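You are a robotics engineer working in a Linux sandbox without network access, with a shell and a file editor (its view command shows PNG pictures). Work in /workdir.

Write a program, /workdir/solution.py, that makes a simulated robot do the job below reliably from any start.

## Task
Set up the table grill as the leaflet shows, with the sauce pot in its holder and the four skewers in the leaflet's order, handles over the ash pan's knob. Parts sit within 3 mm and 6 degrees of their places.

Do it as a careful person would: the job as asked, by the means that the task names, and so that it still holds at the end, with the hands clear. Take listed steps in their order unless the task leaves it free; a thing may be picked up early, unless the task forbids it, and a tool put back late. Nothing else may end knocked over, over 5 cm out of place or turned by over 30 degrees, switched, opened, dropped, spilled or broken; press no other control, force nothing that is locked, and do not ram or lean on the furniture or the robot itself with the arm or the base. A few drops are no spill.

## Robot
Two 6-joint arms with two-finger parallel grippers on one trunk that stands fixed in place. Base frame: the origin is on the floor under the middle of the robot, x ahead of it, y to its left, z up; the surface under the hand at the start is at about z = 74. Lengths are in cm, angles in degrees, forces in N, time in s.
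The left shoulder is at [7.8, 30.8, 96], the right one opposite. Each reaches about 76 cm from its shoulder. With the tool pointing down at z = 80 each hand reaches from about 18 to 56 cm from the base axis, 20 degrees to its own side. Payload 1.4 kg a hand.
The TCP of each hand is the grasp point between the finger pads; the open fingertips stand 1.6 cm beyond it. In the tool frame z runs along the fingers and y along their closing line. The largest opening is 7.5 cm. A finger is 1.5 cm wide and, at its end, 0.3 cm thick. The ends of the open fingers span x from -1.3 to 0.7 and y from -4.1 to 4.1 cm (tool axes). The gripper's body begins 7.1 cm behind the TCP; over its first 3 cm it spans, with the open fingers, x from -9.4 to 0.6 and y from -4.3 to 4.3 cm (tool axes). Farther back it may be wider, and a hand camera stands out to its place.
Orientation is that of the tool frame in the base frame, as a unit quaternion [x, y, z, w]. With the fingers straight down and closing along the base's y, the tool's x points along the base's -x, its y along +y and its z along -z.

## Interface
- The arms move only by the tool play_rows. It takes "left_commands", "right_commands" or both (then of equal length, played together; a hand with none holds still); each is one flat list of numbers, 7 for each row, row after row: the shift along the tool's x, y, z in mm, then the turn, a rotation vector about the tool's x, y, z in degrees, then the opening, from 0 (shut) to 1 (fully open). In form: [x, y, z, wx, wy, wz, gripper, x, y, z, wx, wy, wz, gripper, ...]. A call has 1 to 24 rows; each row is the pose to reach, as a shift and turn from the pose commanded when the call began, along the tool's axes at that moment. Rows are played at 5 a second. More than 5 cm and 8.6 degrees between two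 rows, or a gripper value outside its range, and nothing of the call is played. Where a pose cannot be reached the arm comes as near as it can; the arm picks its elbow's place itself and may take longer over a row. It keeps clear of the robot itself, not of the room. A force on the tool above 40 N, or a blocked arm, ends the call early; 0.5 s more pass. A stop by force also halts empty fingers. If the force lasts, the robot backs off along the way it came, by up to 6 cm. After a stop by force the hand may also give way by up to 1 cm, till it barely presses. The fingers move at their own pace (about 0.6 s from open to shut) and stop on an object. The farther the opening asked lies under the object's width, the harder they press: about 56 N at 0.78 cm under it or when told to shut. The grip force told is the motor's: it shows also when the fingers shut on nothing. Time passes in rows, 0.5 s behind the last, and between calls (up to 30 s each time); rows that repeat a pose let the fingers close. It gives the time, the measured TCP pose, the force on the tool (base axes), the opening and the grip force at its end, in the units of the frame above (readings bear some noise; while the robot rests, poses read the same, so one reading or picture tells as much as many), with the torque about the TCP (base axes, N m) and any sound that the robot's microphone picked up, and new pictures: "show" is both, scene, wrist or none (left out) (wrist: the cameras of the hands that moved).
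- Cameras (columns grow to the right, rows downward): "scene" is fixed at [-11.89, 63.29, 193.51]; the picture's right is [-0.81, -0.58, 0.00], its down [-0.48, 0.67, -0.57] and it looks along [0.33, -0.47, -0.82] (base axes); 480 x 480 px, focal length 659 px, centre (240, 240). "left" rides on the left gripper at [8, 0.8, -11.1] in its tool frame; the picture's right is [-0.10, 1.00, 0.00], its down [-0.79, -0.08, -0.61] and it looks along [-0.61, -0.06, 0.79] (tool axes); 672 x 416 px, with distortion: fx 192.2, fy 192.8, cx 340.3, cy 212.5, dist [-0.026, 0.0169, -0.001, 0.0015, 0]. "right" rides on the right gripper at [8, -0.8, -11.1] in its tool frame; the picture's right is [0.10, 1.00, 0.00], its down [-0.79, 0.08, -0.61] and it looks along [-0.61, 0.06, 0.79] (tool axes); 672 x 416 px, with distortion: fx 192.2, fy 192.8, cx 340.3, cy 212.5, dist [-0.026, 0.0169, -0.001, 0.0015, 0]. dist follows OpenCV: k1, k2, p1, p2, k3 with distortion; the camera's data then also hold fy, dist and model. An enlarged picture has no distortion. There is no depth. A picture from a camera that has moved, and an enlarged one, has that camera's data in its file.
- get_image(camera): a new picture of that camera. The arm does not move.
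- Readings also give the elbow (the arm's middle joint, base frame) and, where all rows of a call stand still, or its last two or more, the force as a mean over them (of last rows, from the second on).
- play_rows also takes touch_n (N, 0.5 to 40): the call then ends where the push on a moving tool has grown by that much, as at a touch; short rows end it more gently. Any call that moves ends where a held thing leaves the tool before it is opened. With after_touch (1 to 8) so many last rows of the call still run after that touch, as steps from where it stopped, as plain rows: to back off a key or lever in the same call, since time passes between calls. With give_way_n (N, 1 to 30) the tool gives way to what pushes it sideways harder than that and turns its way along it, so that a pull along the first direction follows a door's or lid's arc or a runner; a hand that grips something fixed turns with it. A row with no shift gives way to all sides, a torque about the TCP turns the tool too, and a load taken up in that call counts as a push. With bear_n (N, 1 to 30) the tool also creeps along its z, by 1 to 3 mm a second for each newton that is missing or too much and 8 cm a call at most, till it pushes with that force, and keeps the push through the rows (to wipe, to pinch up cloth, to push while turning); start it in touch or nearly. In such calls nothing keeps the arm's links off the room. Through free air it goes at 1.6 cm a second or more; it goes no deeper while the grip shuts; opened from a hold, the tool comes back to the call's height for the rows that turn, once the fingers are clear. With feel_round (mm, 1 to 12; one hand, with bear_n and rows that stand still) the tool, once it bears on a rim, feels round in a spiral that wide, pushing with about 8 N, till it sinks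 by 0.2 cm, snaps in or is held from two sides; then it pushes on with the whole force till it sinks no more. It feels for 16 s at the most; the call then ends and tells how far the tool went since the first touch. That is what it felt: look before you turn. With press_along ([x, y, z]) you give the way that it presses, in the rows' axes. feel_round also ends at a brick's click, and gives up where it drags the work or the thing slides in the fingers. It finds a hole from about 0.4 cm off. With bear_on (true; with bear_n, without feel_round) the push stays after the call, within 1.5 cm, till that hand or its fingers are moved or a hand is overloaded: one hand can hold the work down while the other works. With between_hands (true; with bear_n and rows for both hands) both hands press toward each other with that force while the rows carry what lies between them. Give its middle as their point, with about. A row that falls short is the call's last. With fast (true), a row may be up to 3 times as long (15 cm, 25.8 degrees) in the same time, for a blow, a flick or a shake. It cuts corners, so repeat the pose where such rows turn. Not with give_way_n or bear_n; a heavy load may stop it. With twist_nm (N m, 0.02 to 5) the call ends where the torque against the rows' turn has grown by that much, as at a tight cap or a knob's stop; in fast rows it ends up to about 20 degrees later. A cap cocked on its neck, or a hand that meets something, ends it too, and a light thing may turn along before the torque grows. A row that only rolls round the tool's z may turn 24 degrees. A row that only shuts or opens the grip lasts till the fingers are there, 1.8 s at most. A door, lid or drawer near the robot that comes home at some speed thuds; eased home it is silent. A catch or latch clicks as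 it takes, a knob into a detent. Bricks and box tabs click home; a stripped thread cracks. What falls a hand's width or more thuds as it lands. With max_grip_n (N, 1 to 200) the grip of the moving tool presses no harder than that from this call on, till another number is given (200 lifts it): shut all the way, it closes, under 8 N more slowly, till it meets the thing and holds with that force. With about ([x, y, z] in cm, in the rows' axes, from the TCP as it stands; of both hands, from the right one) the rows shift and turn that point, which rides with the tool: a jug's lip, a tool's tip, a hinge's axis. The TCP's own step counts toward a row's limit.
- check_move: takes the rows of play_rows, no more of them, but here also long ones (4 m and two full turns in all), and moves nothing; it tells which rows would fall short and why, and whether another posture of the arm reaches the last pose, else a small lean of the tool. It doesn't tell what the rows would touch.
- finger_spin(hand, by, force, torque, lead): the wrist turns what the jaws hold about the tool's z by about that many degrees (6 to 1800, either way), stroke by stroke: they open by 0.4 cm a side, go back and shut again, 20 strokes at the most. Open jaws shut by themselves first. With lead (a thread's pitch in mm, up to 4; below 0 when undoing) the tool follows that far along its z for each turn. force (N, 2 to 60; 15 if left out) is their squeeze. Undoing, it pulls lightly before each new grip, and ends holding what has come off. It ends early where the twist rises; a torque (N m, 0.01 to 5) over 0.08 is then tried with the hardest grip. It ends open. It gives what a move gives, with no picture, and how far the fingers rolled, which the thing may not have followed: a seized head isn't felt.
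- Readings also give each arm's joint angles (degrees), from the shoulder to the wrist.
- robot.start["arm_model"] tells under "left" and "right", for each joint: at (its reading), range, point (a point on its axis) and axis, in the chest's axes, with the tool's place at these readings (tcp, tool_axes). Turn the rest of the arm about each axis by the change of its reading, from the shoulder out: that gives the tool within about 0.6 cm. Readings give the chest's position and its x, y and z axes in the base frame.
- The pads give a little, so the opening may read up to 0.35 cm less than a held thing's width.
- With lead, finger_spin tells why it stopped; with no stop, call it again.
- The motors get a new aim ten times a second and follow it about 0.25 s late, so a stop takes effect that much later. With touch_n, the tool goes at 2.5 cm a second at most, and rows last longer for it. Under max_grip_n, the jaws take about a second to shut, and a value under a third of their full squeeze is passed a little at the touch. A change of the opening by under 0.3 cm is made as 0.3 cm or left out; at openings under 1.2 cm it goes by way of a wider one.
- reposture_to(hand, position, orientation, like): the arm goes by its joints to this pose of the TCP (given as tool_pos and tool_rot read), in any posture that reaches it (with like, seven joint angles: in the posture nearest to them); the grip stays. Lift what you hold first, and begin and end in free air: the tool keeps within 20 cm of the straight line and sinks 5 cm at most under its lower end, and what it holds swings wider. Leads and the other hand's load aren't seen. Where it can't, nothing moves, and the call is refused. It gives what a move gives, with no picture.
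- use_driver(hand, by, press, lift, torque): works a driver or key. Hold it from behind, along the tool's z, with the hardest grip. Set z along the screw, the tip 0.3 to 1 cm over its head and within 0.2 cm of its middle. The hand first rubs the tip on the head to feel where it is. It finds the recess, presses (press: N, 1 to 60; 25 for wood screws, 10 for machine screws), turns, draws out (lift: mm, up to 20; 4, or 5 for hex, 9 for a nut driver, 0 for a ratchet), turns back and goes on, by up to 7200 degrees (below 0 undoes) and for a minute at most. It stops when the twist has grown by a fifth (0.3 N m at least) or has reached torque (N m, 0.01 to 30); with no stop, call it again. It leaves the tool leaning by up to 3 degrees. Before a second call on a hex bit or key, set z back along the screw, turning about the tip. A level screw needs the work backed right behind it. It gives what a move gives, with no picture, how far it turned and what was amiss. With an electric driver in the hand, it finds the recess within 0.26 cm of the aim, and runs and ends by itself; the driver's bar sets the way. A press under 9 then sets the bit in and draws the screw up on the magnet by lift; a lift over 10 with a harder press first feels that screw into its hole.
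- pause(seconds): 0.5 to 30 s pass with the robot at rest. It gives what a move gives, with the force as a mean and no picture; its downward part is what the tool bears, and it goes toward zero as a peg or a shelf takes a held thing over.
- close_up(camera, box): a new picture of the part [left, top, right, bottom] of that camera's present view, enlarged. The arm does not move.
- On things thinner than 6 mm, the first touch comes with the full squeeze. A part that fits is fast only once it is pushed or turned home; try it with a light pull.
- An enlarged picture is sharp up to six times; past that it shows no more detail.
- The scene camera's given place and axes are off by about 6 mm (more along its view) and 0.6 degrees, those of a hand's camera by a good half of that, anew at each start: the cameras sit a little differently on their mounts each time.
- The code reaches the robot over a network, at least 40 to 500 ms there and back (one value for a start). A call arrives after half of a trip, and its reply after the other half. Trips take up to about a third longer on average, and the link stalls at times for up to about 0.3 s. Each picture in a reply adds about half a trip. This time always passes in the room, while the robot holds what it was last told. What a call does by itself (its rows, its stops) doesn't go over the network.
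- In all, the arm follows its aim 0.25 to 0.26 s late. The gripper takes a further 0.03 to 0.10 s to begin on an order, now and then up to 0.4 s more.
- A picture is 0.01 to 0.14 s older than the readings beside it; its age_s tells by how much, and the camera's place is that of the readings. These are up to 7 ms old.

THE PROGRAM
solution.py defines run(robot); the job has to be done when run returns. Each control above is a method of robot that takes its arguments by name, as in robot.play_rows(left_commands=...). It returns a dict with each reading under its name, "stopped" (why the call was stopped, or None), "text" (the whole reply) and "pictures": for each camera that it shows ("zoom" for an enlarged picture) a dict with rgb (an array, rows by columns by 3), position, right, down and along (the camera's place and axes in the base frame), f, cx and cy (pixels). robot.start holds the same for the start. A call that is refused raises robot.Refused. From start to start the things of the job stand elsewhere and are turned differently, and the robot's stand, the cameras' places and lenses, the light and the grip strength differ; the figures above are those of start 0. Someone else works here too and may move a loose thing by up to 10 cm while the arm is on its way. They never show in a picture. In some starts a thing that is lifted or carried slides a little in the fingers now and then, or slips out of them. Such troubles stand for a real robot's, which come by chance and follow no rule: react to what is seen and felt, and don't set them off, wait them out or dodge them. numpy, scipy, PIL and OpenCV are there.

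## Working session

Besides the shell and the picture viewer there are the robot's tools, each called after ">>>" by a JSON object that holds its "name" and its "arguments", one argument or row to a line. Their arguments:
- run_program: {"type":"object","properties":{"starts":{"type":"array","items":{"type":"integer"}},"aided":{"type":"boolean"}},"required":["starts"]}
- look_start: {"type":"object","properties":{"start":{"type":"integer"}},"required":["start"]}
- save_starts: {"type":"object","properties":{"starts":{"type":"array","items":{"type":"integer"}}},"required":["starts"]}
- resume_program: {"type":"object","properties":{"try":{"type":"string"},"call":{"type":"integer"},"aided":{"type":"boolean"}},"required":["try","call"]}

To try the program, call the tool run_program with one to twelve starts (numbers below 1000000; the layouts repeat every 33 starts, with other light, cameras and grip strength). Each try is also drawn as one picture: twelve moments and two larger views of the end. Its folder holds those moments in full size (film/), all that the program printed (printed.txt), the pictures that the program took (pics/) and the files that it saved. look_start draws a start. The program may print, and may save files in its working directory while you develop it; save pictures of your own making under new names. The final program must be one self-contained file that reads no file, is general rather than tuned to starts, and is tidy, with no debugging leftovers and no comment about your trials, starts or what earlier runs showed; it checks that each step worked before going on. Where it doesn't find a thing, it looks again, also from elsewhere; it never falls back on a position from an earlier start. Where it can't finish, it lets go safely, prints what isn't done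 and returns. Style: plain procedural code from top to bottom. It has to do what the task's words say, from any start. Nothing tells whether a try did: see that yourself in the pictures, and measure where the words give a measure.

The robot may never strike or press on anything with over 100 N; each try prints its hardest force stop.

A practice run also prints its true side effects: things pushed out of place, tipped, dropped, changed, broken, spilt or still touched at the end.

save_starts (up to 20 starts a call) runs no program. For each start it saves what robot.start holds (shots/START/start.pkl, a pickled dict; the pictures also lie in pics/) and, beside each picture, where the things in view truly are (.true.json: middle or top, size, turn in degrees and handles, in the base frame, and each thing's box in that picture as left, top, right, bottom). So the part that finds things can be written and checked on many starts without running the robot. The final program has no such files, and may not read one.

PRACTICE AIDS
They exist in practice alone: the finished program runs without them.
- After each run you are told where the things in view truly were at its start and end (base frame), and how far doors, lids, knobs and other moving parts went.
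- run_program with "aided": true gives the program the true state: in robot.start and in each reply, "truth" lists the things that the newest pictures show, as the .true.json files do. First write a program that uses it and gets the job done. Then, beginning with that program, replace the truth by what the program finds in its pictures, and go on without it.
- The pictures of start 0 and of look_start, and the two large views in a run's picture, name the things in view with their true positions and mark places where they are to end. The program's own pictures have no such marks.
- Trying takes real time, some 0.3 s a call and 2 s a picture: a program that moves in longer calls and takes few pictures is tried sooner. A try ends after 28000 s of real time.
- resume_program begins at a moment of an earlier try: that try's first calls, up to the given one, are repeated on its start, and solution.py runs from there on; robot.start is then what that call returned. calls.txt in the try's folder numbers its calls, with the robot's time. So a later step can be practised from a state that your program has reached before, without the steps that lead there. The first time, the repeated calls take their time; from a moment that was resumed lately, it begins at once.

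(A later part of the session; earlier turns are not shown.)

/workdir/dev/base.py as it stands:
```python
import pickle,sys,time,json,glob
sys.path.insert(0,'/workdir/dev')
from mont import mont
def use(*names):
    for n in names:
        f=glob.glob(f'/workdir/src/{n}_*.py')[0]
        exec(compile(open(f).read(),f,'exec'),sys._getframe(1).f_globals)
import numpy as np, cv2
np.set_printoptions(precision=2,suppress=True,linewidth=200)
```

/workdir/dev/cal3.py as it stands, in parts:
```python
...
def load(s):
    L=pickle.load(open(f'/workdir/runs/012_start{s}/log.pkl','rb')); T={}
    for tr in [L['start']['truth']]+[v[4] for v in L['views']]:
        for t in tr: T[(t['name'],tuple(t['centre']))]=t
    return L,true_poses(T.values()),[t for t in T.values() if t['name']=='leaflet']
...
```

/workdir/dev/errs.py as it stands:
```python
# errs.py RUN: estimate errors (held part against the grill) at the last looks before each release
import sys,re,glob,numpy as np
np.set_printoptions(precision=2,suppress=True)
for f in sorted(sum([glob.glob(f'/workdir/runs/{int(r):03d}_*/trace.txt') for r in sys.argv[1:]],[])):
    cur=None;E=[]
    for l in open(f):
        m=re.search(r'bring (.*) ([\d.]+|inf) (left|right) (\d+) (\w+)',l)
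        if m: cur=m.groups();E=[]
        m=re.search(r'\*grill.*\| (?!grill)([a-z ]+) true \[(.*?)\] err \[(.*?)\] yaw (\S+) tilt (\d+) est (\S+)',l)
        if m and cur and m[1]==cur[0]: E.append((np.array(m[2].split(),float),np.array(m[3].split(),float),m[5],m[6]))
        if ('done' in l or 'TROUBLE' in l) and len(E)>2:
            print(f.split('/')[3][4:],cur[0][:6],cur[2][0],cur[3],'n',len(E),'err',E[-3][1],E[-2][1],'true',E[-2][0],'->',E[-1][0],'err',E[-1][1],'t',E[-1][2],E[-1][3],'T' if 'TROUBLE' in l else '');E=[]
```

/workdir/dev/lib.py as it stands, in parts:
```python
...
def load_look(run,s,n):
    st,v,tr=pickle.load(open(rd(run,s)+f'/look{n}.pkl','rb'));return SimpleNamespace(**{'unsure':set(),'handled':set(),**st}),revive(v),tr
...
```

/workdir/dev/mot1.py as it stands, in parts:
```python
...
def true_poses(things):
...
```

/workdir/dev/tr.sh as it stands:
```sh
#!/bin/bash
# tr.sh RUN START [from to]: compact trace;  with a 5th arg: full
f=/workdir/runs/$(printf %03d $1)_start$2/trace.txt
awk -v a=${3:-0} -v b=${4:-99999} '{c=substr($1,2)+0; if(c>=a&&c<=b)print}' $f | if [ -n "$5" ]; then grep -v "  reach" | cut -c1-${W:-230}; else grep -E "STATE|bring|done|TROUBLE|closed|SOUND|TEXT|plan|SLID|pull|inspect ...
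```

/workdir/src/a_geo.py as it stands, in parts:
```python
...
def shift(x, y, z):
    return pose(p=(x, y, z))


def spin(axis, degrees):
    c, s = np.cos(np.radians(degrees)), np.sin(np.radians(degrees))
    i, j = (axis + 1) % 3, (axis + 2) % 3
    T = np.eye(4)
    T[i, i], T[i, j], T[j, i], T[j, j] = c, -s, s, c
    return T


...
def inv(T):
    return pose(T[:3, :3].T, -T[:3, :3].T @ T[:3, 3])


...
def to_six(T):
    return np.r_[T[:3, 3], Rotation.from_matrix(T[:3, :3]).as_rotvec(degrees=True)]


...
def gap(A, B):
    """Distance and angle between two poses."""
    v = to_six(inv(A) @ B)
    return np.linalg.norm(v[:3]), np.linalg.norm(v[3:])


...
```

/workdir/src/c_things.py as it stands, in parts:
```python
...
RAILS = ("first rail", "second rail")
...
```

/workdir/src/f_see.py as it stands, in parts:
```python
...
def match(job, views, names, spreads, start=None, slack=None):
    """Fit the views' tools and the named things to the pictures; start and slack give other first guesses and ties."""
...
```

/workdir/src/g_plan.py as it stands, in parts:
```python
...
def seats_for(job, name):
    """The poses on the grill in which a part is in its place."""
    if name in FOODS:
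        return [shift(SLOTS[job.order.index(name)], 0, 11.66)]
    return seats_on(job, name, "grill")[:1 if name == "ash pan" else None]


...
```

View /workdir/view/a.png

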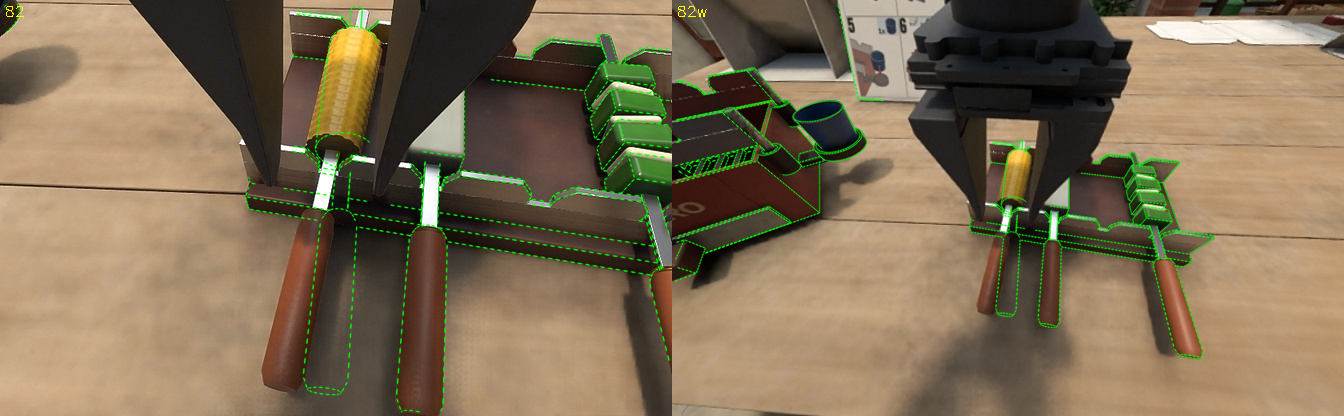

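```bash
cd /workdir/dev; python3 errs.py 26; python3 - <<'E'
from lib import *
for n in range(84,101):
    st,v,tr=pickle.load(open(f'/workdir/runs/026_start28/look{n}.pkl','rb'))
    print(n,[(t['name'][:7],t['centre'],t['tilt']) for t in tr if 'notched' in t['name'] or 'maize' in t['name']])
E
```

```text
start0 ash pa l 6 n 6 err [-0.01  0.05 -0.  ] [-0.05  0.07 -0.06] true [ 0.05 -5.78  3.2 ] -> [ 0.13 -5.83  2.8 ] err [-0.05  0.05  0.  ] t 0 0.0 
start0 grate l 17 n 6 err [-0.07  0.01  0.08] [-0.05 -0.02  0.01] true [ 0.01 -0.04  6.3 ] -> [ 0.01 -0.04  6.2 ] err [-0.03  0.03  0.07] t 0 0.2 
start0 first  l 19 n 6 err [-0.01 -0.06  0.1 ] [-0.03  0.01  0.04] true [ 0.04 -4.97 10.2 ] -> [ 0.01 -4.88 10.  ] err [ 0.02 -0.12  0.05] t 0 1.4 
start0 second l 18 n 5 err [-0.1   0.01  0.11] [-0.05 -0.01  0.06] true [ 0.08  4.92 10.3 ] -> [ 0.15  5.05 10.  ] err [-0.13  0.12  0.08] t 0 2.7 
start0 pot r 8 n 4 err [0.02 0.01 0.1 ] [ 0.01 -0.    0.1 ] true [16.11 -0.07  7.3 ] -> [15.89 -0.03  7.2 ] err [0.05 0.06 0.06] t 0 1.4 
start0 sausag r 23 n 5 err [ 0.08 -0.02  0.06] [ 0.04 -0.06  0.02] true [-7.22 -3.34 11.9 ] -> [-7.22 -3.34 11.7 ] err [-0.04 -0.08  0.12] t 0 0.1 
start0 maize r 22 n 6 err [-0.03 -0.02  0.05] [0.03 0.01 0.04] true [-2.48 -3.37 12.  ] -> [-2.48 -3.37 11.7 ] err [ 0.04 -0.    0.14] t 0 0.4 
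start0 pepper r 22 n 5 err [ 0.01 -0.06  0.04] [-0.05 -0.07 -0.05] true [ 2.55 -3.32 11.8 ] -> [ 2.55 -3.32 11.7 ] err [-0.05 -0.08  0.05] t 0 0.4 
start0 cheese r 22 n 5 err [-0.04 -0.07  0.12] [ 0.   -0.04  0.06] true [ 7.17 -3.29 11.8 ] -> [ 7.17 -3.29 11.7 ] err [-0.   -0.03  0.15] t 0 0.5 
start12 ash pa l 2 n 6 err [-0.05 -0.12  0.09] [ 0.05 -0.08  0.03] true [-0.19 -5.93  3.3 ] -> [-0.03 -5.78  2.8 ] err [ 0.01 -0.05  0.  ] t 0 0.0 
start12 grate l 9 n 5 err [0.06 0.08 0.1 ] [0.06 0.1  0.01] true [-0.09 -0.08  6.4 ] -> [-0.05  0.01  6.2 ] err [ 0.06 -0.01  0.06] t 0 0.3 
start12 first  l 14 n 6 err [ 0.07 -0.14  0.08] [ 0.04 -0.15  0.08] true [-0.11 -4.89 10.4 ] -> [ 0.11 -4.87 10.  ] err [-0.05 -0.18  0.09] t 0 1.4 
start12 second l 16 n 6 err [ 0.02 -0.08  0.11] [ 0.04 -0.1   0.08] true [-0.01  5.14 10.3 ] -> [ 0.05  5.01 10.  ] err [0.04 0.   0.05] t 0 0.2 
start12 pot r 10 n 5 err [ 0.07 -0.13  0.01] [ 0.11 -0.07  0.05] true [15.99 -0.04  7.2 ] -> [15.97  0.18  7.2 ] err [ 0.01 -0.1   0.09] t 0 0.8 
start12 sausag r 28 n 5 err [ 0.04 -0.03  0.03] [-0.   -0.01  0.  ] true [-7.17 -3.47 12.1 ] -> [-7.17 -3.47 11.7 ] err [-0.01  0.    0.11] t 0 0.3 
start12 maize l 34 n 5 err [ 0.01  0.04 -0.02] [ 0.02  0.07 -0.  ] true [-2.49 -3.55 12.1 ] -> [-2.45 -3.46 11.7 ] err [ 0.06 -0.1   0.14] t 180 0.1 
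start12 pepper r 25 n 5 err [ 0.01 -0.03  0.06] [ 0.01 -0.05  0.1 ] true [ 2.39 -3.39 11.8 ] -> [ 2.39 -3.39 11.7 ] err [ 0.07 -0.07  0.09] t 0 0.6 
start12 cheese r 25 n 5 err [ 0.06 -0.07  0.1 ] [ 0.07 -0.09  0.07] true [ 7.11 -3.38 11.8 ] -> [ 7.11 -3.38 11.7 ] err [ 0.08 -0.08  0.14] t 0 0.7 
start14 ash pa l 3 n 8 err [-0.1  -0.11  0.13] [-0.17 -0.07  0.01] true [ 0.   -5.87  3.1 ] -> [ 0.   -5.87  2.8 ] err [-0.02 -0.02  0.  ] t 0 0.0 
start14 grate l 4 n 6 err [-0.    0.04  0.11] [-0.03  0.07  0.02] true [ 0.08 -0.14  6.3 ] -> [ 0.08 -0.14  6.2 ] err [-0.06  0.04  0.04] t 0 0.2 
start14 first  l 16 n 6 err [-0.1  -0.04  0.04] [-0.13  0.04  0.08] true [ 0.07 -4.95 10.2 ] -> [ 0.07 -4.95 10.  ] err [-0.07 -0.03  0.06] t 0 1.0 
start14 second l 17 n 5 err [0.08 0.06 0.07] [ 0.02 -0.02  0.02] true [ 0.01  5.11 10.5 ] -> [-0.02  5.02 10.  ] err [-0.01  0.05  0.02] t 0 0.1 
start14 pot r 1 n 4 err [-0.   -0.11  0.15] [-0.03 -0.17  0.09] true [15.95  0.13  7.3 ] -> [16.08  0.2   7.2 ] err [-0.01 -0.13  0.15] t 0 1.1 
start14 sausag r 25 n 5 err [-0.05 -0.02  0.05] [-0.02  0.03  0.04] true [-7.11 -3.48 12.  ] -> [-7.11 -3.48 11.7 ] err [-0.01  0.02  0.11] t 0 0.1 
start14 maize r 22 n 5 err [-0.03  0.05  0.09] [-0.06  0.04  0.07] true [-2.3  -3.49 11.9 ] -> [-2.3  -3.49 11.7 ] err [-0.08  0.03  0.14] t 0 0.3 
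start14 pepper r 22 n 5 err [ 0.   -0.02  0.05] [ 0.   -0.09 -0.03] true [ 2.34 -3.34 12.  ] -> [ 2.34 -3.34 11.7 ] err [ 0.02 -0.09  0.1 ] t 0 0.7 
start14 cheese r 22 n 5 err [-0.06 -0.08  0.09] [-0.02 -0.1   0.06] true [ 7.22 -3.47 11.9 ] -> [ 7.22 -3.47 11.7 ] err [ 0.   -0.09  0.15] t 0 0.8 
start2 ash pa r 7 n 6 err [ 0.04 -0.   -0.03] [ 0.04 -0.07  0.01] true [-0.22 -5.71  3.4 ] -> [-0.2  -5.61  2.8 ] err [ 0.19 -0.06 -0.  ] t 0 0.0 
start2 grate l 5 n 9 err [0.01 0.05 0.04] [0.01 0.04 0.11] true [-0.38 -0.27  9.6 ] -> [-0.38 -0.27  8.3 ] err [0.06 0.07 0.03] t 1 1.7 T
start2 grate l 5 n 6 err [-0.05  0.07  0.07] [-0.08  0.05  0.06] true [ 0.08 -0.08  6.3 ] -> [ 0.08 -0.08  6.2 ] err [ 0.03 -0.05  0.12] t 0 0.4 
start2 first  l 17 n 5 err [ 0.01 -0.02  0.  ] [-0.01 -0.04  0.06] true [ 0.06 -4.97 10.2 ] -> [ 0.06 -4.97 10.  ] err [-0.01 -0.03  0.06] t 0 0.4 
start2 second l 5 n 5 err [ 0.05  0.09 -0.  ] [0.   0.04 0.01] true [-0.1   5.04 10.2 ] -> [-0.02  4.99 10.  ] err [ 0.04  0.02 -0.03] t 0 0.7 
start2 pot r 1 n 4 err [ 0.06 -0.13  0.05] [ 0.03 -0.14  0.13] true [15.98  0.16  7.3 ] -> [16.03  0.25  7.2 ] err [-0.01 -0.15  0.12] t 0 1.3 
start2 sausag r 22 n 5 err [0.03 0.03 0.17] [ 0.02 -0.01  0.12] true [-7.22 -3.51 11.8 ] -> [-7.22 -3.51 11.8 ] err [0.02 0.01 0.05] t 0 0.4 
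start24 ash pa l 12 n 6 err [-0.03 -0.02  0.06] [-0.04  0.02  0.  ] true [ 0.01 -5.8   3.3 ] -> [ 0.09 -5.87  2.8 ] err [-0.02  0.04 -0.  ] t 0 0.0 
start24 grate l 4 n 8 err [0.01 0.01 0.07] [-0.04 -0.05  0.05] true [0.07 0.02 6.4 ] -> [0.07 0.02 6.2 ] err [ 0.01 -0.05  0.05] t 0 0.1 
start24 first  l 19 n 6 err [ 0.02 -0.04  0.06] [ 0.02 -0.02  0.07] true [ 0.08 -4.94 10.3 ] -> [ 0.08 -4.94 10.  ] err [ 0.   -0.11  0.07] t 0 1.7 
start24 second l 20 n 7 err [-0.08  0.01  0.06] [0.   0.03 0.03] true [-0.08  4.98 10.3 ] -> [ 0.12  5.07 10.  ] err [-0.   -0.1  -0.05] t 0 1.3 
start24 pot l 38 n 4 err [0.04 0.07 0.08] [0.01 0.07 0.07] true [15.9  -0.08  7.2 ] -> [16.05 -0.07  7.2 ] err [0.01 0.09 0.1 ] t 0 1.6 
start24 sausag r 28 n 5 err [-0.01 -0.04  0.07] [-0.04 -0.01  0.11] true [-7.15 -3.45 11.9 ] -> [-7.23 -3.38 11.7 ] err [ 0.03 -0.05  0.12] t 0 0.3 
start24 maize r 25 n 6 err [-0.03  0.01  0.03] [-0.03  0.02  0.1 ] true [-2.4  -3.39 12.1 ] -> [-2.4  -3.39 11.7 ] err [-0.02  0.01  0.12] t 0 0.4 
start24 pepper r 25 n 5 err [-0.03  0.04  0.09] [0.06 0.02 0.11] true [ 2.28 -3.4  11.9 ] -> [ 2.28 -3.4  11.7 ] err [ 0.08 -0.01  0.12] t 0 0.1 
start24 cheese r 25 n 5 err [0.01 0.02 0.1 ] [-0.04  0.01  0.1 ] true [ 7.26 -3.54 12.  ] -> [ 7.26 -3.54 11.8 ] err [-0.01  0.02  0.02] t 0 0.9 
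start28 ash pa l 1 n 7 err [ 0.04 -0.1  -0.11] [-0.02 -0.06 -0.04] true [ 0.07 -5.99  3.4 ] -> [ 0.03 -5.77  2.8 ] err [ 0.03 -0.09 -0.  ] t 0 0.0 
start28 grate l 10 n 5 err [-0.    0.06  0.11] [-0.03 -0.02  0.07] true [ 0.08 -0.09  6.2 ] -> [ 0.05 -0.18  6.2 ] err [0.01 0.07 0.06] t 0 0.1 
start28 first  l 14 n 5 err [0.03 0.   0.02] [ 0.01 -0.01  0.07] true [-0.04 -4.99 10.4 ] -> [-0.04 -4.99 10.  ] err [ 0.04 -0.05  0.07] t 0 0.9 
start28 second l 16 n 6 err [-0.01  0.    0.07] [0.   0.08 0.01] true [-0.09  4.91 10.3 ] -> [ 0.07  5.07 10.  ] err [-0.   -0.02 -0.01] t 0 0.2 
start28 pot r 10 n 4 err [0.1  0.05 0.07] [ 0.13 -0.02  0.13] true [15.95 -0.09  7.2 ] -> [15.92  0.13  7.2 ] err [ 0.03 -0.02  0.14] t 0 0.7 
start28 sausag r 59 n 5 err [ 0.13  0.02 -0.01] [ 0.18 -0.06 -0.02] true [-7.39 -3.34 12.1 ] -> [-7.3  -3.37 11.7 ] err [ 0.01 -0.02  0.1 ] t 0 0.6 
start28 maize r 25 n 7 err [ 0.05 -0.01  0.06] [-0.02 -0.    0.07] true [-2.36 -3.39 12.  ] -> [-2.46 -3.36 12.  ] err [-0.01 -0.03  0.02] t 90 0.4 
start28 maize r 25 n 7 err [0.09 0.01 0.09] [0.01 0.03 0.1 ] true [-2.49 -3.46 12.  ] -> [-2.49 -3.46 11.8 ] err [0.   0.05 0.06] t 180 0.6 
start28 pepper r 59 n 6 err [ 0.21  0.03 -0.04] [ 0.19 -0.03 -0.06] true [ 2.25 -3.42 12.1 ] -> [ 2.25 -3.42 11.8 ] err [ 0.01 -0.04 -0.05] t 0 0.7 
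start28 cheese r 25 n 6 err [ 0.05 -0.01  0.06] [ 0.07 -0.06  0.08] true [ 7.09 -3.42 11.9 ] -> [ 7.09 -3.42 11.8 ] err [ 0.06 -0.04  0.03] t 0 0.5 
84 [('notched', [52.2, 5.4, 84.0], 0), ('notched', [42.6, 2.4, 84.0], 0), ('maize s', [57.0, -20.1, 75.4], 1)]
85 [('notched', [52.1, 5.5, 84.0], 0), ('notched', [42.6, 2.4, 84.0], 0), ('maize s', [57.0, -20.1, 75.4], 1)]
86 [('notched', [52.1, 5.5, 84.0], 0), ('notched', [42.6, 2.4, 84.0], 0), ('maize s', [57.0, -20.1, 75.4], 1)]
87 [('notched', [52.1, 5.5, 84.0], 0), ('notched', [42.6, 2.4, 84.0], 0), ('maize s', [57.0, -20.1, 75.4], 1)]
88 [('notched', [52.1, 5.5, 84.0], 0), ('notched', [42.6, 2.4, 84.0], 0), ('maize s', [57.0, -20.1, 75.4], 1)]
89 [('notched', [52.1, 5.5, 84.0], 0), ('notched', [42.6, 2.4, 84.0], 0), ('maize s', [58.0, -20.1, 75.4], 41)]
90 [('notched', [52.1, 5.5, 84.0], 0), ('notched', [42.6, 2.4, 84.0], 0), ('maize s', [58.0, -20.1, 75.4], 45)]
91 [('notched', [52.1, 5.5, 84.0], 0), ('notched', [42.6, 2.4, 84.0], 0), ('maize s', [58.0, -20.1, 75.4], 45)]
92 [('notched', [52.1, 5.5, 84.0], 0), ('notched', [42.6, 2.4, 84.0], 0), ('maize s', [58.0, -20.1, 75.4], 45)]
93 [('notched', [52.1, 5.5, 84.0], 0), ('notched', [42.6, 2.4, 84.0], 0), ('maize s', [54.8, -29.0, 80.5], 46)]
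94 [('notched', [52.1, 5.5, 84.0], 0), ('notched', [42.6, 2.4, 84.0], 0), ('maize s', [55.2, -30.3, 77.0], 48)]
95 [('notched', [52.1, 5.5, 84.0], 0), ('notched', [42.6, 2.4, 84.0], 0), ('maize s', [54.8, -30.3, 76.6], 47)]
96 [('notched', [52.1, 5.5, 84.0], 0), ('notched', [42.6, 2.4, 84.0], 0), ('maize s', [55.2, -30.3, 75.4], 57)]
97 [('notched', [52.1, 5.5, 84.0], 0), ('notched', [42.6, 2.4, 84.0], 0), ('maize s', [55.2, -30.3, 75.4], 57)]
98 [('notched', [52.1, 5.5, 84.0], 0), ('notched', [42.6, 2.4, 84.0], 0), ('maize s', [55.2, -30.3, 75.4], 57)]
99 [('notched', [52.1, 5.5, 84.0], 0), ('notched', [42.6, 2.4, 84.0], 0), ('maize s', [55.2, -30.3, 75.4], 57)]
100 [('notched', [51.9, 5.4, 84.0], 8), ('notched', [42.6, 2.4, 84.0], 0), ('maize s', [43.1, 5.0, 89.1], 76)]
```

```bash
cd /workdir/dev; grep -H SLID /workdir/runs/026_*/trace.txt | cut -d/ -f4- | cut -c1-150; ./tr.sh 26 0 | head -60 | grep -v STATE
```

```text
026_start14/trace.txt:[313 738 665]   SLID grate [0.52 0.88 0.59 0.4 ] [ 0.04  0.01 -0.01  0.23 -5.89 -0.26]
026_start24/trace.txt:[127 336 367]   SLID ash pan [0.57 0.73 0.52 0.39] [ 0.02 -0.02  0.13 -0.03 -2.78 -0.13]
026_start24/trace.txt:[232 585 577]   SLID grate [0.34 0.61 0.5  0.38] [ 0.35 -0.    0.58  0.09 -3.46  0.03]
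026_start24/trace.txt:[246 614 606]   SLID grate [0.45 0.82 0.48 0.45] [ 0.19 -0.01  0.29  0.04  0.16 -0.04]
026_start24/trace.txt:[279 689 667]   SLID first rail [0.52 0.74 0.52 0.57] [ 0.14 -0.03  0.69  0.11 -1.9  -0.41]
026_start24/trace.txt:[325 787 767]   SLID second rail [0.46 0.75 0.5  0.53] [ 0.09 -0.02  0.97  0.01 -1.74 -0.38]
026_start24/trace.txt:[422 1003 971]   SLID sausage [0.57 0.69 0.42 0.41] [ 0.03  0.01 -0.04  0.05  3.51  0.08]
026_start24/trace.txt:[463 1092 1060]   SLID maize [0.5  0.76 0.52 0.51] [-0.03  0.01 -0.05  0.01  3.94  0.04]
026_start24/trace.txt:[509 1187 1145]   SLID pepper [0.55 0.62 0.49 0.44] [ 0.06  0.01 -0.01 -0.    2.93  0.03]
026_start24/trace.txt:[550 1277 1229]   SLID cheese [0.39 0.75 0.49 0.51] [ 0.02  0.01  0.02  0.01  6.04 -0.01]
026_start28/trace.txt:[73 194 226]   SLID grate [0.51 0.87 0.66 0.46] [ 0.06 -0.03 -0.05  0.44 -6.88 -0.53]
026_start28/trace.txt:[473 1033 1015]   SLID sausage [0.35 0.68 0.41 0.48] [-0.03  0.01 -0.03  0.    4.25 -0.09]
026_start28/trace.txt:[530 1166 1145]   SLID maize [0.52 0.41 0.4  0.72] [ 0.56 -0.    0.33 -0.04  5.43 -0.05]
026_start28/trace.txt:[533 1172 1150]   SLID maize [0.57 0.62 0.7  0.59] [-0.3  -0.   -0.27 -0.05 -4.09 -0.05]
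026_start28/trace.txt:[568 1261 1224]   SLID maize [0.22 0.6  0.41 0.35] [-0.12  0.   -0.22 -0.04 18.73 -0.11]
026_start28/trace.txt:[745 1611 1570]   SLID cheese [0.41 0.74 0.47 0.49] [-0.01 -0.01 -0.04  0.01  4.58 -0.06]
[25 51 138] plan 8 [  36.96   -2.43   74.     -0.     -0.   -149.47] [('pot', 'right')]
[40 118 178] closed pot 4.64 [-0.05  0.01 -0.17 -0.02 -0.29  0.03]
[74 187 242] closed grill 0.40 [-0.03 -0.03 -0.1   0.4  -0.19  0.26]
[101 254 321] done ash pan None
[101 254 323] plan 1 [  35.7    -2.53   74.     -0.     -0.   -149.28] []
[101 254 323] bring ash pan 0.00 left 6 True
[115 292 349] closed ash pan 3.55 [-0.07 -0.09 -0.04  0.02 -0.38 -0.2 ]
[150 350 412] done ash pan [ 0.08 -3.64  0.    0.14]
[166 379 435] done ash pan [ 0.08 -0.02  0.01  0.28]
[166 379 435] bring grate 4.12 left 17 True
[171 392 445] TROUBLE the grate is not seen where it was
[172 399 449] bring grate inf left 0 True
[172 399 450] plan 5 [  35.7     1.35   74.     -0.     -0.   -109.45] []
[194 441 481] closed grill 0.40 [-0.02 -0.01  0.04 -0.01  0.06 -0.05]
[220 495 544] done grate None
[220 495 544] bring grate 5.79 right 17 True
[229 522 562] TEXT ['stopped in row 16 (right hand): the force on the tool passed its limit at 45 N (the readings are from after the stop); the commanded pose is now the 
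[229 526 562] TROUBLE the right arm was stopped: stopped in row 16 (right hand): the force on the tool passed its limit at 45 N (the readings are from after the stop); th
[230 531 565] bring grate 8.69 left 17 True
[245 571 590] closed grate 3.97 [-0.17  0.03  0.01  0.   -0.07  0.01]
[281 635 655] done grate [-0.02 -0.01  0.1   0.19]
[281 635 655] bring first rail 0.00 left 19 True
[294 662 672] closed first rail 0.27 [ 0.07 -0.02 -0.03  0.08  0.15 -0.29]
[330 727 744] done first rail [0.03 0.01 0.05 1.37]
[330 727 744] bring second rail 0.64 left 18 True
[342 752 761] closed second rail 0.27 [-0.21  0.06  0.02 -0.28 -0.38 -0.03]
[373 811 838] done second rail [0.02 0.17 0.08 2.72]
[373 811 839] bring pot 0.00 right 8 True
[390 860 869] closed pot 4.64 [ 0.07  0.04  0.13 -0.02 -0.01 -0.04]
[414 901 920] done pot [-0.06  0.02  0.09  1.36]
[424 930 942] inspected ash p [-0.13 -0.05  0.01  0.05] grate [-0.04 -0.06  0.12  0.08] first [0.05 0.07 0.1  0.18] secon [0.03 0.09 0.03 1.4 ] pot [0.02 0.02 0.07 1.4 ]
[424 930 942] bring sausage 0.80 right 23 True
[437 964 966] closed sausage 1.47 [-0.06  0.03  0.14  0.17  0.22 -0.11]
[467 1020 1036] done sausage [-0.03  0.05  0.17  0.5 ]
[467 1020 1036] bring maize 0.00 right 22 True
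[479 1048 1056] closed maize 1.49 [-0.04 -0.04 -0.03  0.14 -0.34  0.06]
[511 1102 1112] done maize [-0.03  0.09  0.21  0.45]
[511 1102 1112] bring pepper 0.00 right 22 True
[527 1143 1135] closed pepper 1.49 [-0.14 -0.07  0.    0.16 -0.28 -0.13]
```

```bash
cd /workdir/dev; ./tr.sh 26 0 166 246 f | cut -c1-200; cat show2.py
```

```text
[166 379 435] done ash pan [ 0.08 -0.02  0.01  0.28]
[166 379 435] STATE ash pan
[166 379 435] STATE grate
[166 379 435] bring grate 4.12 left 17 True
[171 392 445]   register 3 0.44 [ 1.02  0.63 -0.36 -3.01  2.57  1.13]
[171 392 445] look 27 l corr 0.00 0.0 *grate 0.28/14424 
[171 392 445]   locate grate share 0.92 colour 0.79 length 12578 [62.12  5.3  74.  ] 102
[171 392 445]   locate grate share 0.78 colour 0.70 length 12627 [61.76  7.05 74.  ] 102
[171 392 445]   locate grate share 0.74 colour 0.69 length 12107 [62.68  3.29 74.  ] 103
[171 392 445] TROUBLE the grate is not seen where it was
[172 399 449] STATE grate
[172 399 449] bring grate inf left 0 True
[172 399 450] plan 5 [  35.7     1.35   74.     -0.     -0.   -109.45] []
[179 418 463]   register 0 0.79 [-0.1   0.2   0.05 -0.69  1.42 -0.07]
[179 418 463] look 28 lr corr 0.31 0.9 *grill 0.73/9823 
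[183 423 467] look 29 lr corr 0.06 0.0 *grill 0.73/9552 first 0.45/670 secon 0.43/291 
[183 423 467] home grill None 3.60 [0.25 0.13]
[189 435 476] look 30 lr corr 0.07 0.1 *grill 0.75/9494 first 0.47/303 
[189 435 476] home grill None 0 [0.26 0.03]
[193 439 480] look 31 lr corr 0.07 0.1 *grill 0.75/9595 first 0.45/308 
[193 439 480] home grill None 0 [0.03 0.04]
[194 441 481] closed grill 0.40 [-0.02 -0.01  0.04 -0.01  0.06 -0.05]
[195 446 487] drag 0 [ 0.32  0.19  0.02 -0.35  0.02 -5.23] lag [ 0.24  0.22 -0.05  0.26  0.85  5.24] 0.09 [1.0, 2.5, -0.2]
[196 451 493] drag 1 [ 0.65  0.3   0.02  0.04 -0.   -2.54] lag [-0.13  0.44  0.01 -0.13  1.24  7.79] -0.88 [-1.4, 1.7, 0.2]
[200 456 500] look 32 lr corr 0.13 0.7 *grill 0.35/8671 sausa 0.48/267 peppe 0.42/396 
[200 456 500] drag 2 [ 1.7   1.08  0.27  2.39 -0.08 -2.03] lag [-1.66  1.12  0.07 -2.   -1.87  9.35] -0.64 [2.2, -5.5, 0.0]
[201 462 506] drag 3 [1.71 0.26 0.2  2.52 0.03 1.31] lag [-3.53  1.04  0.13 -1.68 -7.38  8.3 ] 2.83 [1.7, -3.2, 0.4]
[202 466 510] drag 4 [1.52 0.24 0.27 2.57 0.02 1.02] lag [ -5.17   1.    -0.08  -1.39 -11.41   7.46] 6.40 [-0.9, -6.4, -2.4]
[206 470 517] look 33 lr corr 0.28 0.7 *grill 0.63/8713 skewe 0.49/369 maize 0.43/205 peppe 0.38/215 rail  0.26/295 first 0.45/552 
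[206 470 517] drag 5 [ 0.97 -0.47 -0.08  1.2   0.18  1.08] lag [ -5.97   0.76  -0.22  -0.7  -13.82   5.92] 6.02 [1.0, -11.1, -2.3]
[207 475 521] drag 6 [ 0.89 -0.54 -0.22  0.48  0.01  0.68] lag [ -6.85   0.2   -0.36   0.22 -16.04   5.32] 4.79 [-3.9, -8.6, -1.5]
[208 478 526] drag 7 [-0.82 -0.59 -0.2  -0.3  -0.    0.23] lag [ -6.    -0.19  -0.25   0.93 -14.09   5.14] 3.77 [-5.2, -7.8, -1.9]
[213 485 536] look 34 lr corr 0.20 0.6 *grill 0.70/8513 skewe 0.49/559 maize 0.47/221 peppe 0.23/267 first 0.43/477 
[220 495 544] look 35 lr corr 0.13 0.4 *grill 0.73/8958 skewe 0.40/301 peppe 0.40/253 first 0.43/916 
[220 495 544] done grate None
[220 495 544] STATE grate
[220 495 544] bring grate 5.79 right 17 True
[228 522 560]   register 0 0.81 [ 0.7  -0.14 -0.54  0.14  0.34 -0.58]
[228 522 560] look 36 r corr 0.67 0.7 *grate 0.82/14625 
[229 522 562] TEXT ['stopped in row 16 (right hand): the force on the tool passed its limit at 45 N (the readings are from after the stop); the commanded pose is now the measured one']
[229 526 562] TROUBLE the right arm was stopped: stopped in row 16 (right hand): the force on the tool passed its limit at 45 N (the readings are from after the stop); the commanded pose is now the me
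[230 531 564] STATE grate
[230 531 565] bring grate 8.69 left 17 True
[237 555 578]   register 0 0.84 [ 0.38 -0.1   0.28  0.21  0.61  0.88]
[237 555 579] look 37 l corr 0.52 1.8 *grate 0.88/15037 
[240 560 583] look 38 l corr 0.05 0.1 *grate 0.89/15029 
[240 560 583] home grate None 3.60 [0.25 0.29]
[244 569 589] look 39 l corr 0.08 0.2 *grate 0.86/12270 
[244 569 589] home grate None 0 [0.14 0.11]
[245 571 590] closed grate 3.97 [-0.17  0.03  0.01  0.   -0.07  0.01]
from lib import *
run,s=sys.argv[1:3];ims=[];lab=[]
for n in sys.argv[3:]:
    job,v,tr=load_look(run,int(s),n.rstrip('rw'));k=0 if 'w' in n else 1
    ims.append(v['pictures'][k]['rgb'][::-1,::-1,::-1] if 'r' in n else draw(job,v)[k][::-1,::-1]);lab.append(n)
mont(ims,2,'/workdir/view/a.png',1,lab)
```

```bash
cd /workdir/runs; for f in $(grep -l "left the tool" */trace.txt); do echo $f; grep -B4 -A1 "TEXT.*left the tool" $f | grep -v "reach\|look\|home\|register" | cut -c1-140; done; sed -n 228,231p 026_start0/calls.txt | cut -c1-300; ls 026_start0 | grep -v pkl
```

```text
016_start30/trace.txt
[42 120 100] closed ash pan 3.55 [-0.02  0.06 -0.11 -0.15 -0.09  0.05]
[43 120 104] TEXT ['stopped in row 17 (left hand): the held thing left the tool; the commanded pose is now the measured one']
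022_start24/trace.txt
[135 402 409] closed ash pan 3.54 [ 0.04  0.02 -0.15 -0.14 -0.19 -0.1 ]
[138 409 419] TEXT ['stopped in row 6 (left hand): the held thing left the tool; the commanded pose is now the measured one']
[138 411 419] TROUBLE the left arm was stopped: stopped in row 6 (left hand): the held thing left the tool; the commanded pose is now the me
023_start14/trace.txt
[493 1280 1143]   locate grill share 0.29 colour 0.20 length 5354 [51.17 -8.5  74.  ] -67
[493 1280 1144]   locate grill share 0.25 colour 0.22 length 4506 [51.45 -8.72 74.  ] 114
[493 1280 1144] STATE grate
[493 1280 1144] bring grate 8.53 left 17 False
[497 1297 1161] TEXT ['stopped in row 22 (left hand): the held thing left the tool; the commanded pose is now the measured one']
[497 1303 1161] TROUBLE the left arm was stopped: stopped in row 22 (left hand): the held thing left the tool; the commanded pose is now the
023_start24/trace.txt
[443 1131 1129] closed maize 1.50 [-0.14 -0.01 -0.03  0.34  0.04  0.04]
[444 1131 1132] TEXT ['stopped in row 16 (right hand): the held thing left the tool; the commanded pose is now the measured one']
[444 1136 1132] TROUBLE the right arm was stopped: stopped in row 16 (right hand): the held thing left the tool; the commanded pose is now t
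023_start28/trace.txt
[237 614 664] closed ash pan 3.55 [ 0.06  0.01  0.11 -0.24 -0.12  0.  ]
[240 621 674] TEXT ['stopped in row 8 (left hand): the held thing left the tool; the commanded pose is now the measured one']
[240 624 674] TROUBLE the left arm was stopped: stopped in row 8 (left hand): the held thing left the tool; the commanded pose is now the me
026_start24/trace.txt
[191 484 485] closed grate 0.78 [-0.23 -0.18 -0.02  0.29 -0.09 -0.15]
[194 491 495] TEXT ['stopped in row 5 (left hand): the held thing left the tool; the commanded pose is now the measured one']
[194 494 495] TROUBLE the left arm was stopped: stopped in row 5 (left hand): the held thing left the tool; the commanded pose is now the me
228 522.3 s close_up
229 526.2 s play_rows
230 530.8 s play_rows
231 536.6 s play_rows
calls.txt
film
film.png
pics
printed.txt
solution.py
trace.txt
```

```bash
cd /workdir/dev; ./tr.sh 26 28 470 521 f | cut -c1-200 | tail -28; python3 show2.py 26 28 86 87 88 89
```

```text
[477 1042 1025] look 83 rl corr 0.10 0.1 *grill 0.78/5699 *sausa 0.68/1580  | sausage true [-7.36 -3.56 14.2 ] err [ 0.16 -0.05  0.03] yaw 0.1 tilt 3 est 0.4
[477 1042 1025] home grill sausage 2.60 [0.15 0.09]
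[482 1052 1038] look 84 rl corr 0.06 0.1 *grill 0.80/5026 *sausa 0.69/1566  | sausage true [-7.33 -3.46 12.3 ] err [ 0.13  0.02 -0.01] yaw -0.3 tilt 3 est 0.3
[482 1052 1038] home grill sausage 0.60 [0.06 0.08]
[488 1064 1055] look 85 rl corr 0.03 0.1 *grill 0.80/5001 *sausa 0.69/1537  | sausage true [-7.39 -3.34 12.1 ] err [ 0.18 -0.06 -0.02] yaw 0.0 tilt 3 est 0.4
[488 1064 1055] home grill sausage 0.30 [0.07 0.18]
[495 1074 1064] look 86 rl corr 0.07 0.2 *grill 0.76/5864 *sausa 0.77/2404  | sausage true [-7.3  -3.37 11.7 ] err [ 0.01 -0.02  0.1 ] yaw 0.6 tilt 0 est 0.6
[495 1074 1064] done sausage [-0.06  0.07  0.15  0.67]
[495 1074 1064] STATE sausage
[495 1074 1064] STATE maize
[495 1074 1065] bring maize 8.86 right 16 False
[501 1093 1076]   register 1 0.72 [ 0.21 -0.26 -0.45  0.59  1.01 -0.38]
[501 1093 1076] look 87 r corr 0.47 1.3 first 0.36/258 *maize 0.68/1559 
[504 1098 1082] look 88 r corr 0.07 0.1 *maize 0.65/1504 
[504 1098 1082] home maize None 3.60 [0.09 0.29]
[507 1104 1090]   register 3 0.65 [ 0.13  0.43 -0.29  2.45 -0.02  1.43]
[507 1104 1090] look 89 r corr 0.34 1.0 *maize 0.45/1487 
[507 1104 1090] home maize None 0 [0.44 0.96]
[507 1104 1090] TROUBLE the fingers do not get round the maize
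[509 1112 1096] STATE maize
[509 1112 1097] bring maize 12.05 right 16 False
[513 1120 1103]   register 3 0.70 [-0.1   0.12  0.31 -0.94  0.24  0.08]
[513 1120 1103] look 90 r corr 0.24 0.6 first 0.34/251 *maize 0.59/1489 
[516 1126 1108] look 91 r corr 0.09 0.1 *maize 0.64/1518 
[516 1126 1108] home maize None 3.60 [0.21 0.47]
[520 1135 1117] look 92 r corr 0.05 0.2 *maize 0.49/1521 
[520 1135 1117] home maize None 0 [0.2  0.16]
[521 1137 1119] closed maize 1.47 [ 0.08  0.19  0.09 -0.24  0.44  0.06]
```

View /workdir/view/a.png

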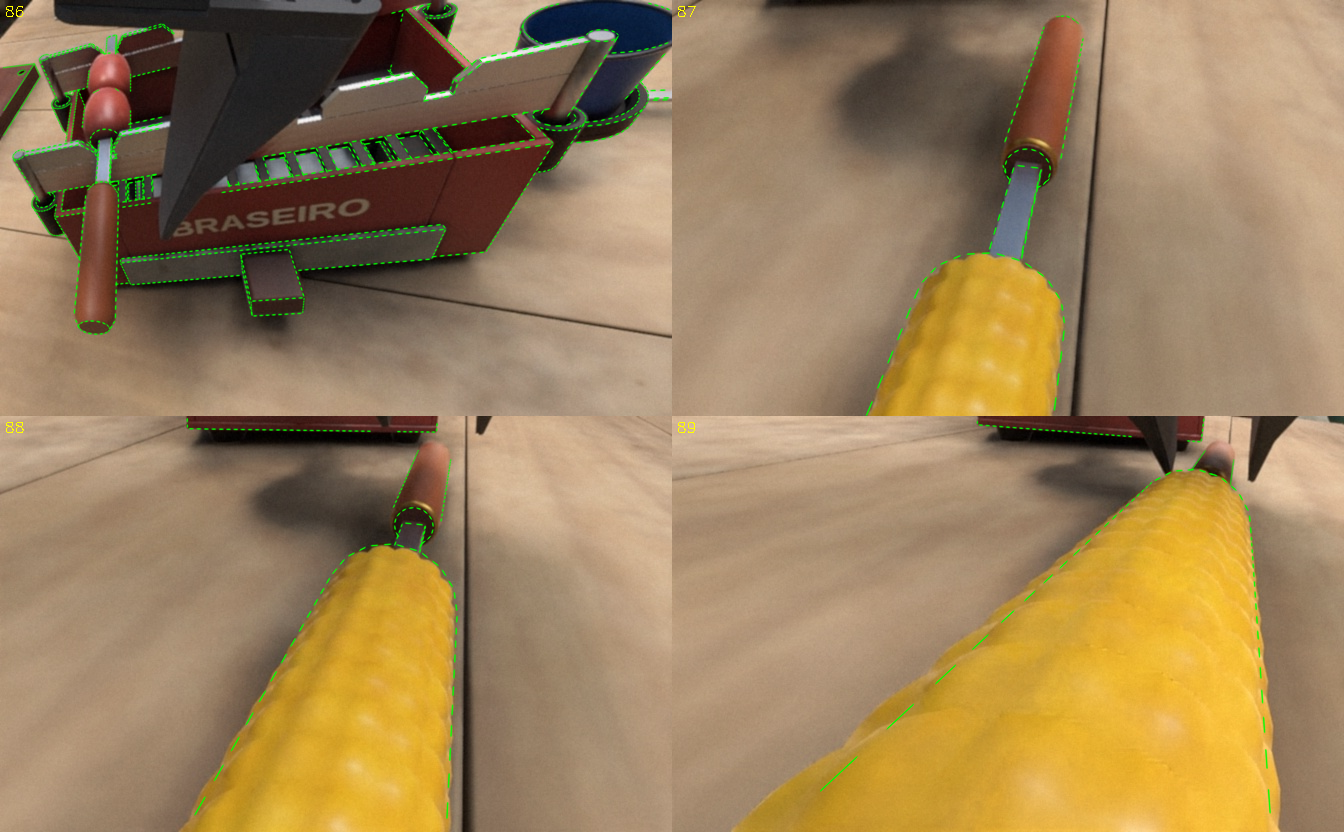

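```bash
cd /workdir/dev; cat lib.py; cat ed.py; cat > /tmp/lean.py <<'E'
from lib import *
from mot1 import true_poses
import multiprocessing as mp
def one(a):
    run,s,n=a
    job,v,tr=load_look(run,s,n)
    views=[v]+v['more']
    W=true_poses(tr); o=f'{s} {n} {len(views)}'
    views=[{**w,'guess':w['tool'],'slack':[0.001]*6} for w in views]
    for name in RAILS:
        if job.on[name]!='grill': continue
        P=job.place[name]; seat=min(seats_for(job,name),key=lambda T:gap(T,P)[0]+gap(T,P)[1])
        t=[t['tilt'] for t in tr if 'notched' in t['name'] and abs((inv(W['grill'])@np.r_[t['centre'],1])[1]-seat[1,3])<1]
        o+=f' | y{seat[1,3]:.0f} true {t}'
        for a in (-7.5,0,7.5):
            job.place[name]=seat@shift(0,0,1.1)@spin(0,a)@shift(0,0,-1.1)
            poses,shares=match(job,views,[name],(0.2,0.15,0.1,0.08,0.08),slack={name:(0.1,0.08,0.05,1.5,0.1,0.4)})
            sh=shares.get(name,(0,0)); o+=' %.2f/%d(%.1f)'%(*sh,to_six(inv(seat)@inv(poses['grill'])@poses[name])[3])
        job.place[name]=P
    return o
if __name__=='__main__':
    A=[(26,28,n) for n in (80,81,82,86,100,106,116,127,136,137,138)]+[(26,2,n) for n in (72,73,81)]+[(26,24,n) for n in (61,70,101,102)]+[(26,0,n) for n in (54,63,72,73,104,105)]
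    with mp.Pool(2) as p:
        for o in p.imap(one,A): print(o)
E
OMP_NUM_THREADS=1 PYTHONPATH=. python3 /tmp/lean.py
```

```text
from base import *
import glob as _g
for _f in sorted(_g.glob('/workdir/src/*.py')): exec(compile(open(_f).read(),_f,'exec'))
from mot1 import true_poses,overlay,start_truth
VERB=[]
def TRACE(*a): VERB.append(' '.join(('%.2f'%x if isinstance(x,(float,np.floating)) else str(x)) for x in a))
def TRACE_LOOK(*a): pass
def TRACE_SAVE(*a): pass
def TRACE_STATE(*a): pass
def revive(v):
    for p in v['pictures']:
        if p['rgb'].ndim<3: p['rgb']=cv2.imdecode(p['rgb'],1)
        t=p['rgb'].astype(np.float32);p['tones']=[cv2.GaussianBlur(t,(0,0),s) for s in (0.8,1.6,3.2)]
    return v
def rd(run,s): return glob.glob(f'/workdir/runs/{int(run):03d}_*{s}')[0] if not os.path.exists(f'/workdir/runs/{int(run):03d}_start{s}') else f'/workdir/runs/{int(run):03d}_start{s}'
import os
def load_look(run,s,n):
    st,v,tr=pickle.load(open(rd(run,s)+f'/look{n}.pkl','rb'));return SimpleNamespace(**{'unsure':set(),'handled':set(),**st}),revive(v),tr
def load_views(run,s,tag='survey'):
    st,vs,tr=pickle.load(open(rd(run,s)+f'/{tag}.pkl','rb'));return SimpleNamespace(**{'unsure':set(),'handled':set(),**st}),[[revive(v) for v in x] for x in vs]
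def draw(job,v,scale=1):
    return [np.ascontiguousarray(overlay(p,v['tool']@p['mount'],[(SHAPES[n],where(job,n)) for n in job.place],scale,[(v['cover'],v['tool'])])) for p in v['pictures']]
def sub(p,*pairs):
    import glob
    p=glob.glob('/workdir/src/'+p+'_*.py')[0] if len(p)==1 else p
    s=open(p).read()
    for a,b in pairs:
        assert a in s,(p,a)
        s=s.replace(a,b)
    open(p,'w').write(s)
def cut(p,a,b,new):
    import glob
    p=glob.glob('/workdir/src/'+p+'_*.py')[0]
    s=open(p).read();i=s.index(a);j=s.index(b,i+1) if b else len(s)
    open(p,'w').write(s[:i]+new+s[j:])Traceback (most recent call last):
  File "/tmp/lean.py", line 1, in <module>
    from lib import *
  File "/workdir/dev/lib.py", line 1, in <module>
    from base import *
  File "/workdir/dev/base.py", line 3, in <module>
    from mont import mont
  File "/workdir/dev/mont.py", line 1, in <module>
    import sys,cv2,numpy as np
ModuleNotFoundError: No module named 'cv2'
```

```bash
cd /workdir/dev; echo $PYTHONPATH; sed -i 's/^    st,v,tr=pickle.load(open(rd(run,s)+f.\/look{n}.pkl.,.rb.));return/    st,v,tr=pickle.load(open(rd(run,s)+f"\/look{n}.pkl","rb"));v["more"]=[revive(w) for w in v.get("more",[])];return/' lib.py; cat > py <<'E'
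#!/bin/bash
cd /workdir/dev; OMP_NUM_THREADS=1 PYTHONPATH=/workdir/dev:$PYTHONPATH exec python3 "$@"
E
chmod +x py; ./py /tmp/lean.py
```

```text
28 80 1 | y-5 true [0] 0.53/253(-7.5) 0.55/284(0.2) 0.52/284(7.5) | y5 true [0] 0.50/261(-7.6) 0.59/323(-0.0) 0.57/313(7.0)
28 81 1 | y-5 true [0] 0.56/170(-7.6) 0.54/131(0.1) 0.44/117(7.4) | y5 true [0] 0.57/250(-7.4) 0.43/251(0.1) 0.45/253(7.1)
28 82 2 | y-5 true [0] 0.42/3603(-7.5) 0.69/3603(0.1) 0.37/3641(6.8) | y5 true [0] 0.36/1442(-6.5) 0.58/1413(0.4) 0.38/1285(6.9)
28 86 2 | y-5 true [0] 0.39/3072(-7.4) 0.69/3127(0.0) 0.32/3219(6.8) | y5 true [0] 0.37/1695(-6.4) 0.60/1648(0.5) 0.26/1610(7.3)
28 100 2 | y-5 true [0] 0.41/3276(-7.3) 0.66/3311(0.0) 0.28/3322(7.2) | y5 true [8] 0.25/1651(-7.8) 0.39/1600(0.4) 0.62/1592(7.9)
28 106 2 | y-5 true [0] 0.48/3719(-8.0) 0.68/3792(0.2) 0.40/3791(7.0) | y5 true [8] 0.28/1846(-7.5) 0.38/1801(1.2) 0.61/1745(8.3)
28 116 2 | y-5 true [3] 0.36/3218(-6.2) 0.64/3297(1.8) 0.45/3335(7.8) | y5 true [8] 0.24/1692(-7.2) 0.36/1616(0.9) 0.57/1519(7.9)
28 127 2 | y-5 true [1] 0.34/2145(-6.9) 0.65/2095(0.3) 0.27/2105(7.7) | y5 true [7] 0.13/1373(-7.7) 0.29/1392(0.2) 0.55/1267(7.2)
28 136 2 | y-5 true [0] 0.38/2601(-7.3) 0.67/2648(0.1) 0.37/2711(6.9) | y5 true [7] 0.13/1060(-7.5) 0.25/998(0.7) 0.51/932(7.6)
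28 137 2 | y-5 true [0] 0.43/3086(-7.8) 0.68/3072(-0.1) 0.37/3099(6.7) | y5 true [7] 0.18/1586(-7.6) 0.30/1517(0.3) 0.56/1406(7.8)
28 138 2 | y-5 true [0] 0.41/3029(-6.5) 0.58/2960(0.3) 0.33/2950(7.6) | y5 true [7] 0.20/2322(-7.4) 0.36/2089(1.1) 0.56/1867(7.0)
2 72 1 | y-5 true [0] 0.36/1361(-7.3) 0.85/1262(-0.2) 0.49/1238(7.4) | y5 true [0] 0.63/2825(-6.3) 0.88/2828(-0.2) 0.61/2773(6.1)
2 73 1 | y-5 true [0] 0.54/2331(-6.0) 0.76/2309(0.3) 0.51/2269(6.2) | y5 true [0] 0.65/1772(-4.6) 0.78/1762(0.1) 0.65/1753(5.4)
2 81 1 | y-5 true [0] 0.52/2735(-6.3) 0.82/2751(-0.1) 0.51/2743(6.2) | y5 true [4] 0.47/786(-7.0) 0.68/842(1.3) 0.69/844(6.6)
24 61 1 | y-5 true [0] 0.00/0(-7.5) 0.00/0(0.0) 0.00/0(7.5) | y5 true [0] 0.00/0(-7.5) 0.00/0(0.0) 0.00/0(7.5)
24 70 1 | y-5 true [0] 0.44/81(-7.6) 0.73/88(0.1) 0.75/86(7.5) | y5 true [0] 0.58/146(-7.1) 0.67/145(0.1) 0.63/141(7.5)
24 101 2 | y-5 true [0] 0.39/3297(-6.3) 0.73/3183(0.2) 0.48/3161(8.0) | y5 true [2] 0.46/1621(-6.3) 0.67/1632(-0.9) 0.38/1619(7.1)
24 102 2 | y-5 true [0] 0.36/3092(-5.9) 0.63/3101(-0.2) 0.46/3100(6.2) | y5 true [2] 0.54/2128(-6.4) 0.65/2250(-0.8) 0.43/2321(6.0)
0 54 2 | y-5 true [0] 0.38/3501(-7.7) 0.68/3419(0.7) 0.39/3369(6.1)
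0 63 1 | y-5 true [0] 0.00/0(-7.5) 0.00/0(0.0) 0.00/0(7.5) | y5 true [0] 0.00/0(-7.5) 0.00/0(0.0) 0.00/0(7.5)
0 72 1 | y-5 true [0] 0.70/40(-7.4) 0.83/36(0.0) 0.83/38(7.3) | y5 true [0] 0.32/279(-6.9) 0.38/306(0.0) 0.25/356(7.4)
0 73 1 | y-5 true [0] 0.00/0(-7.5) 0.00/0(0.0) 0.00/0(7.5) | y5 true [0] 0.25/295(-7.6) 0.40/295(-0.1) 0.27/299(7.6)
0 104 2 | y-5 true [0] 0.41/3046(-6.6) 0.68/3099(-0.2) 0.45/3179(6.4) | y5 true [0] 0.40/1212(-6.7) 0.62/1169(0.2) 0.36/1027(6.7)
0 105 2 | y-5 true [0] 0.24/3146(-8.4) 0.60/3093(-0.4) 0.39/2965(6.1) | y5 true [0] 0.38/2316(-6.6) 0.62/2273(0.9) 0.29/2260(5.2)
```

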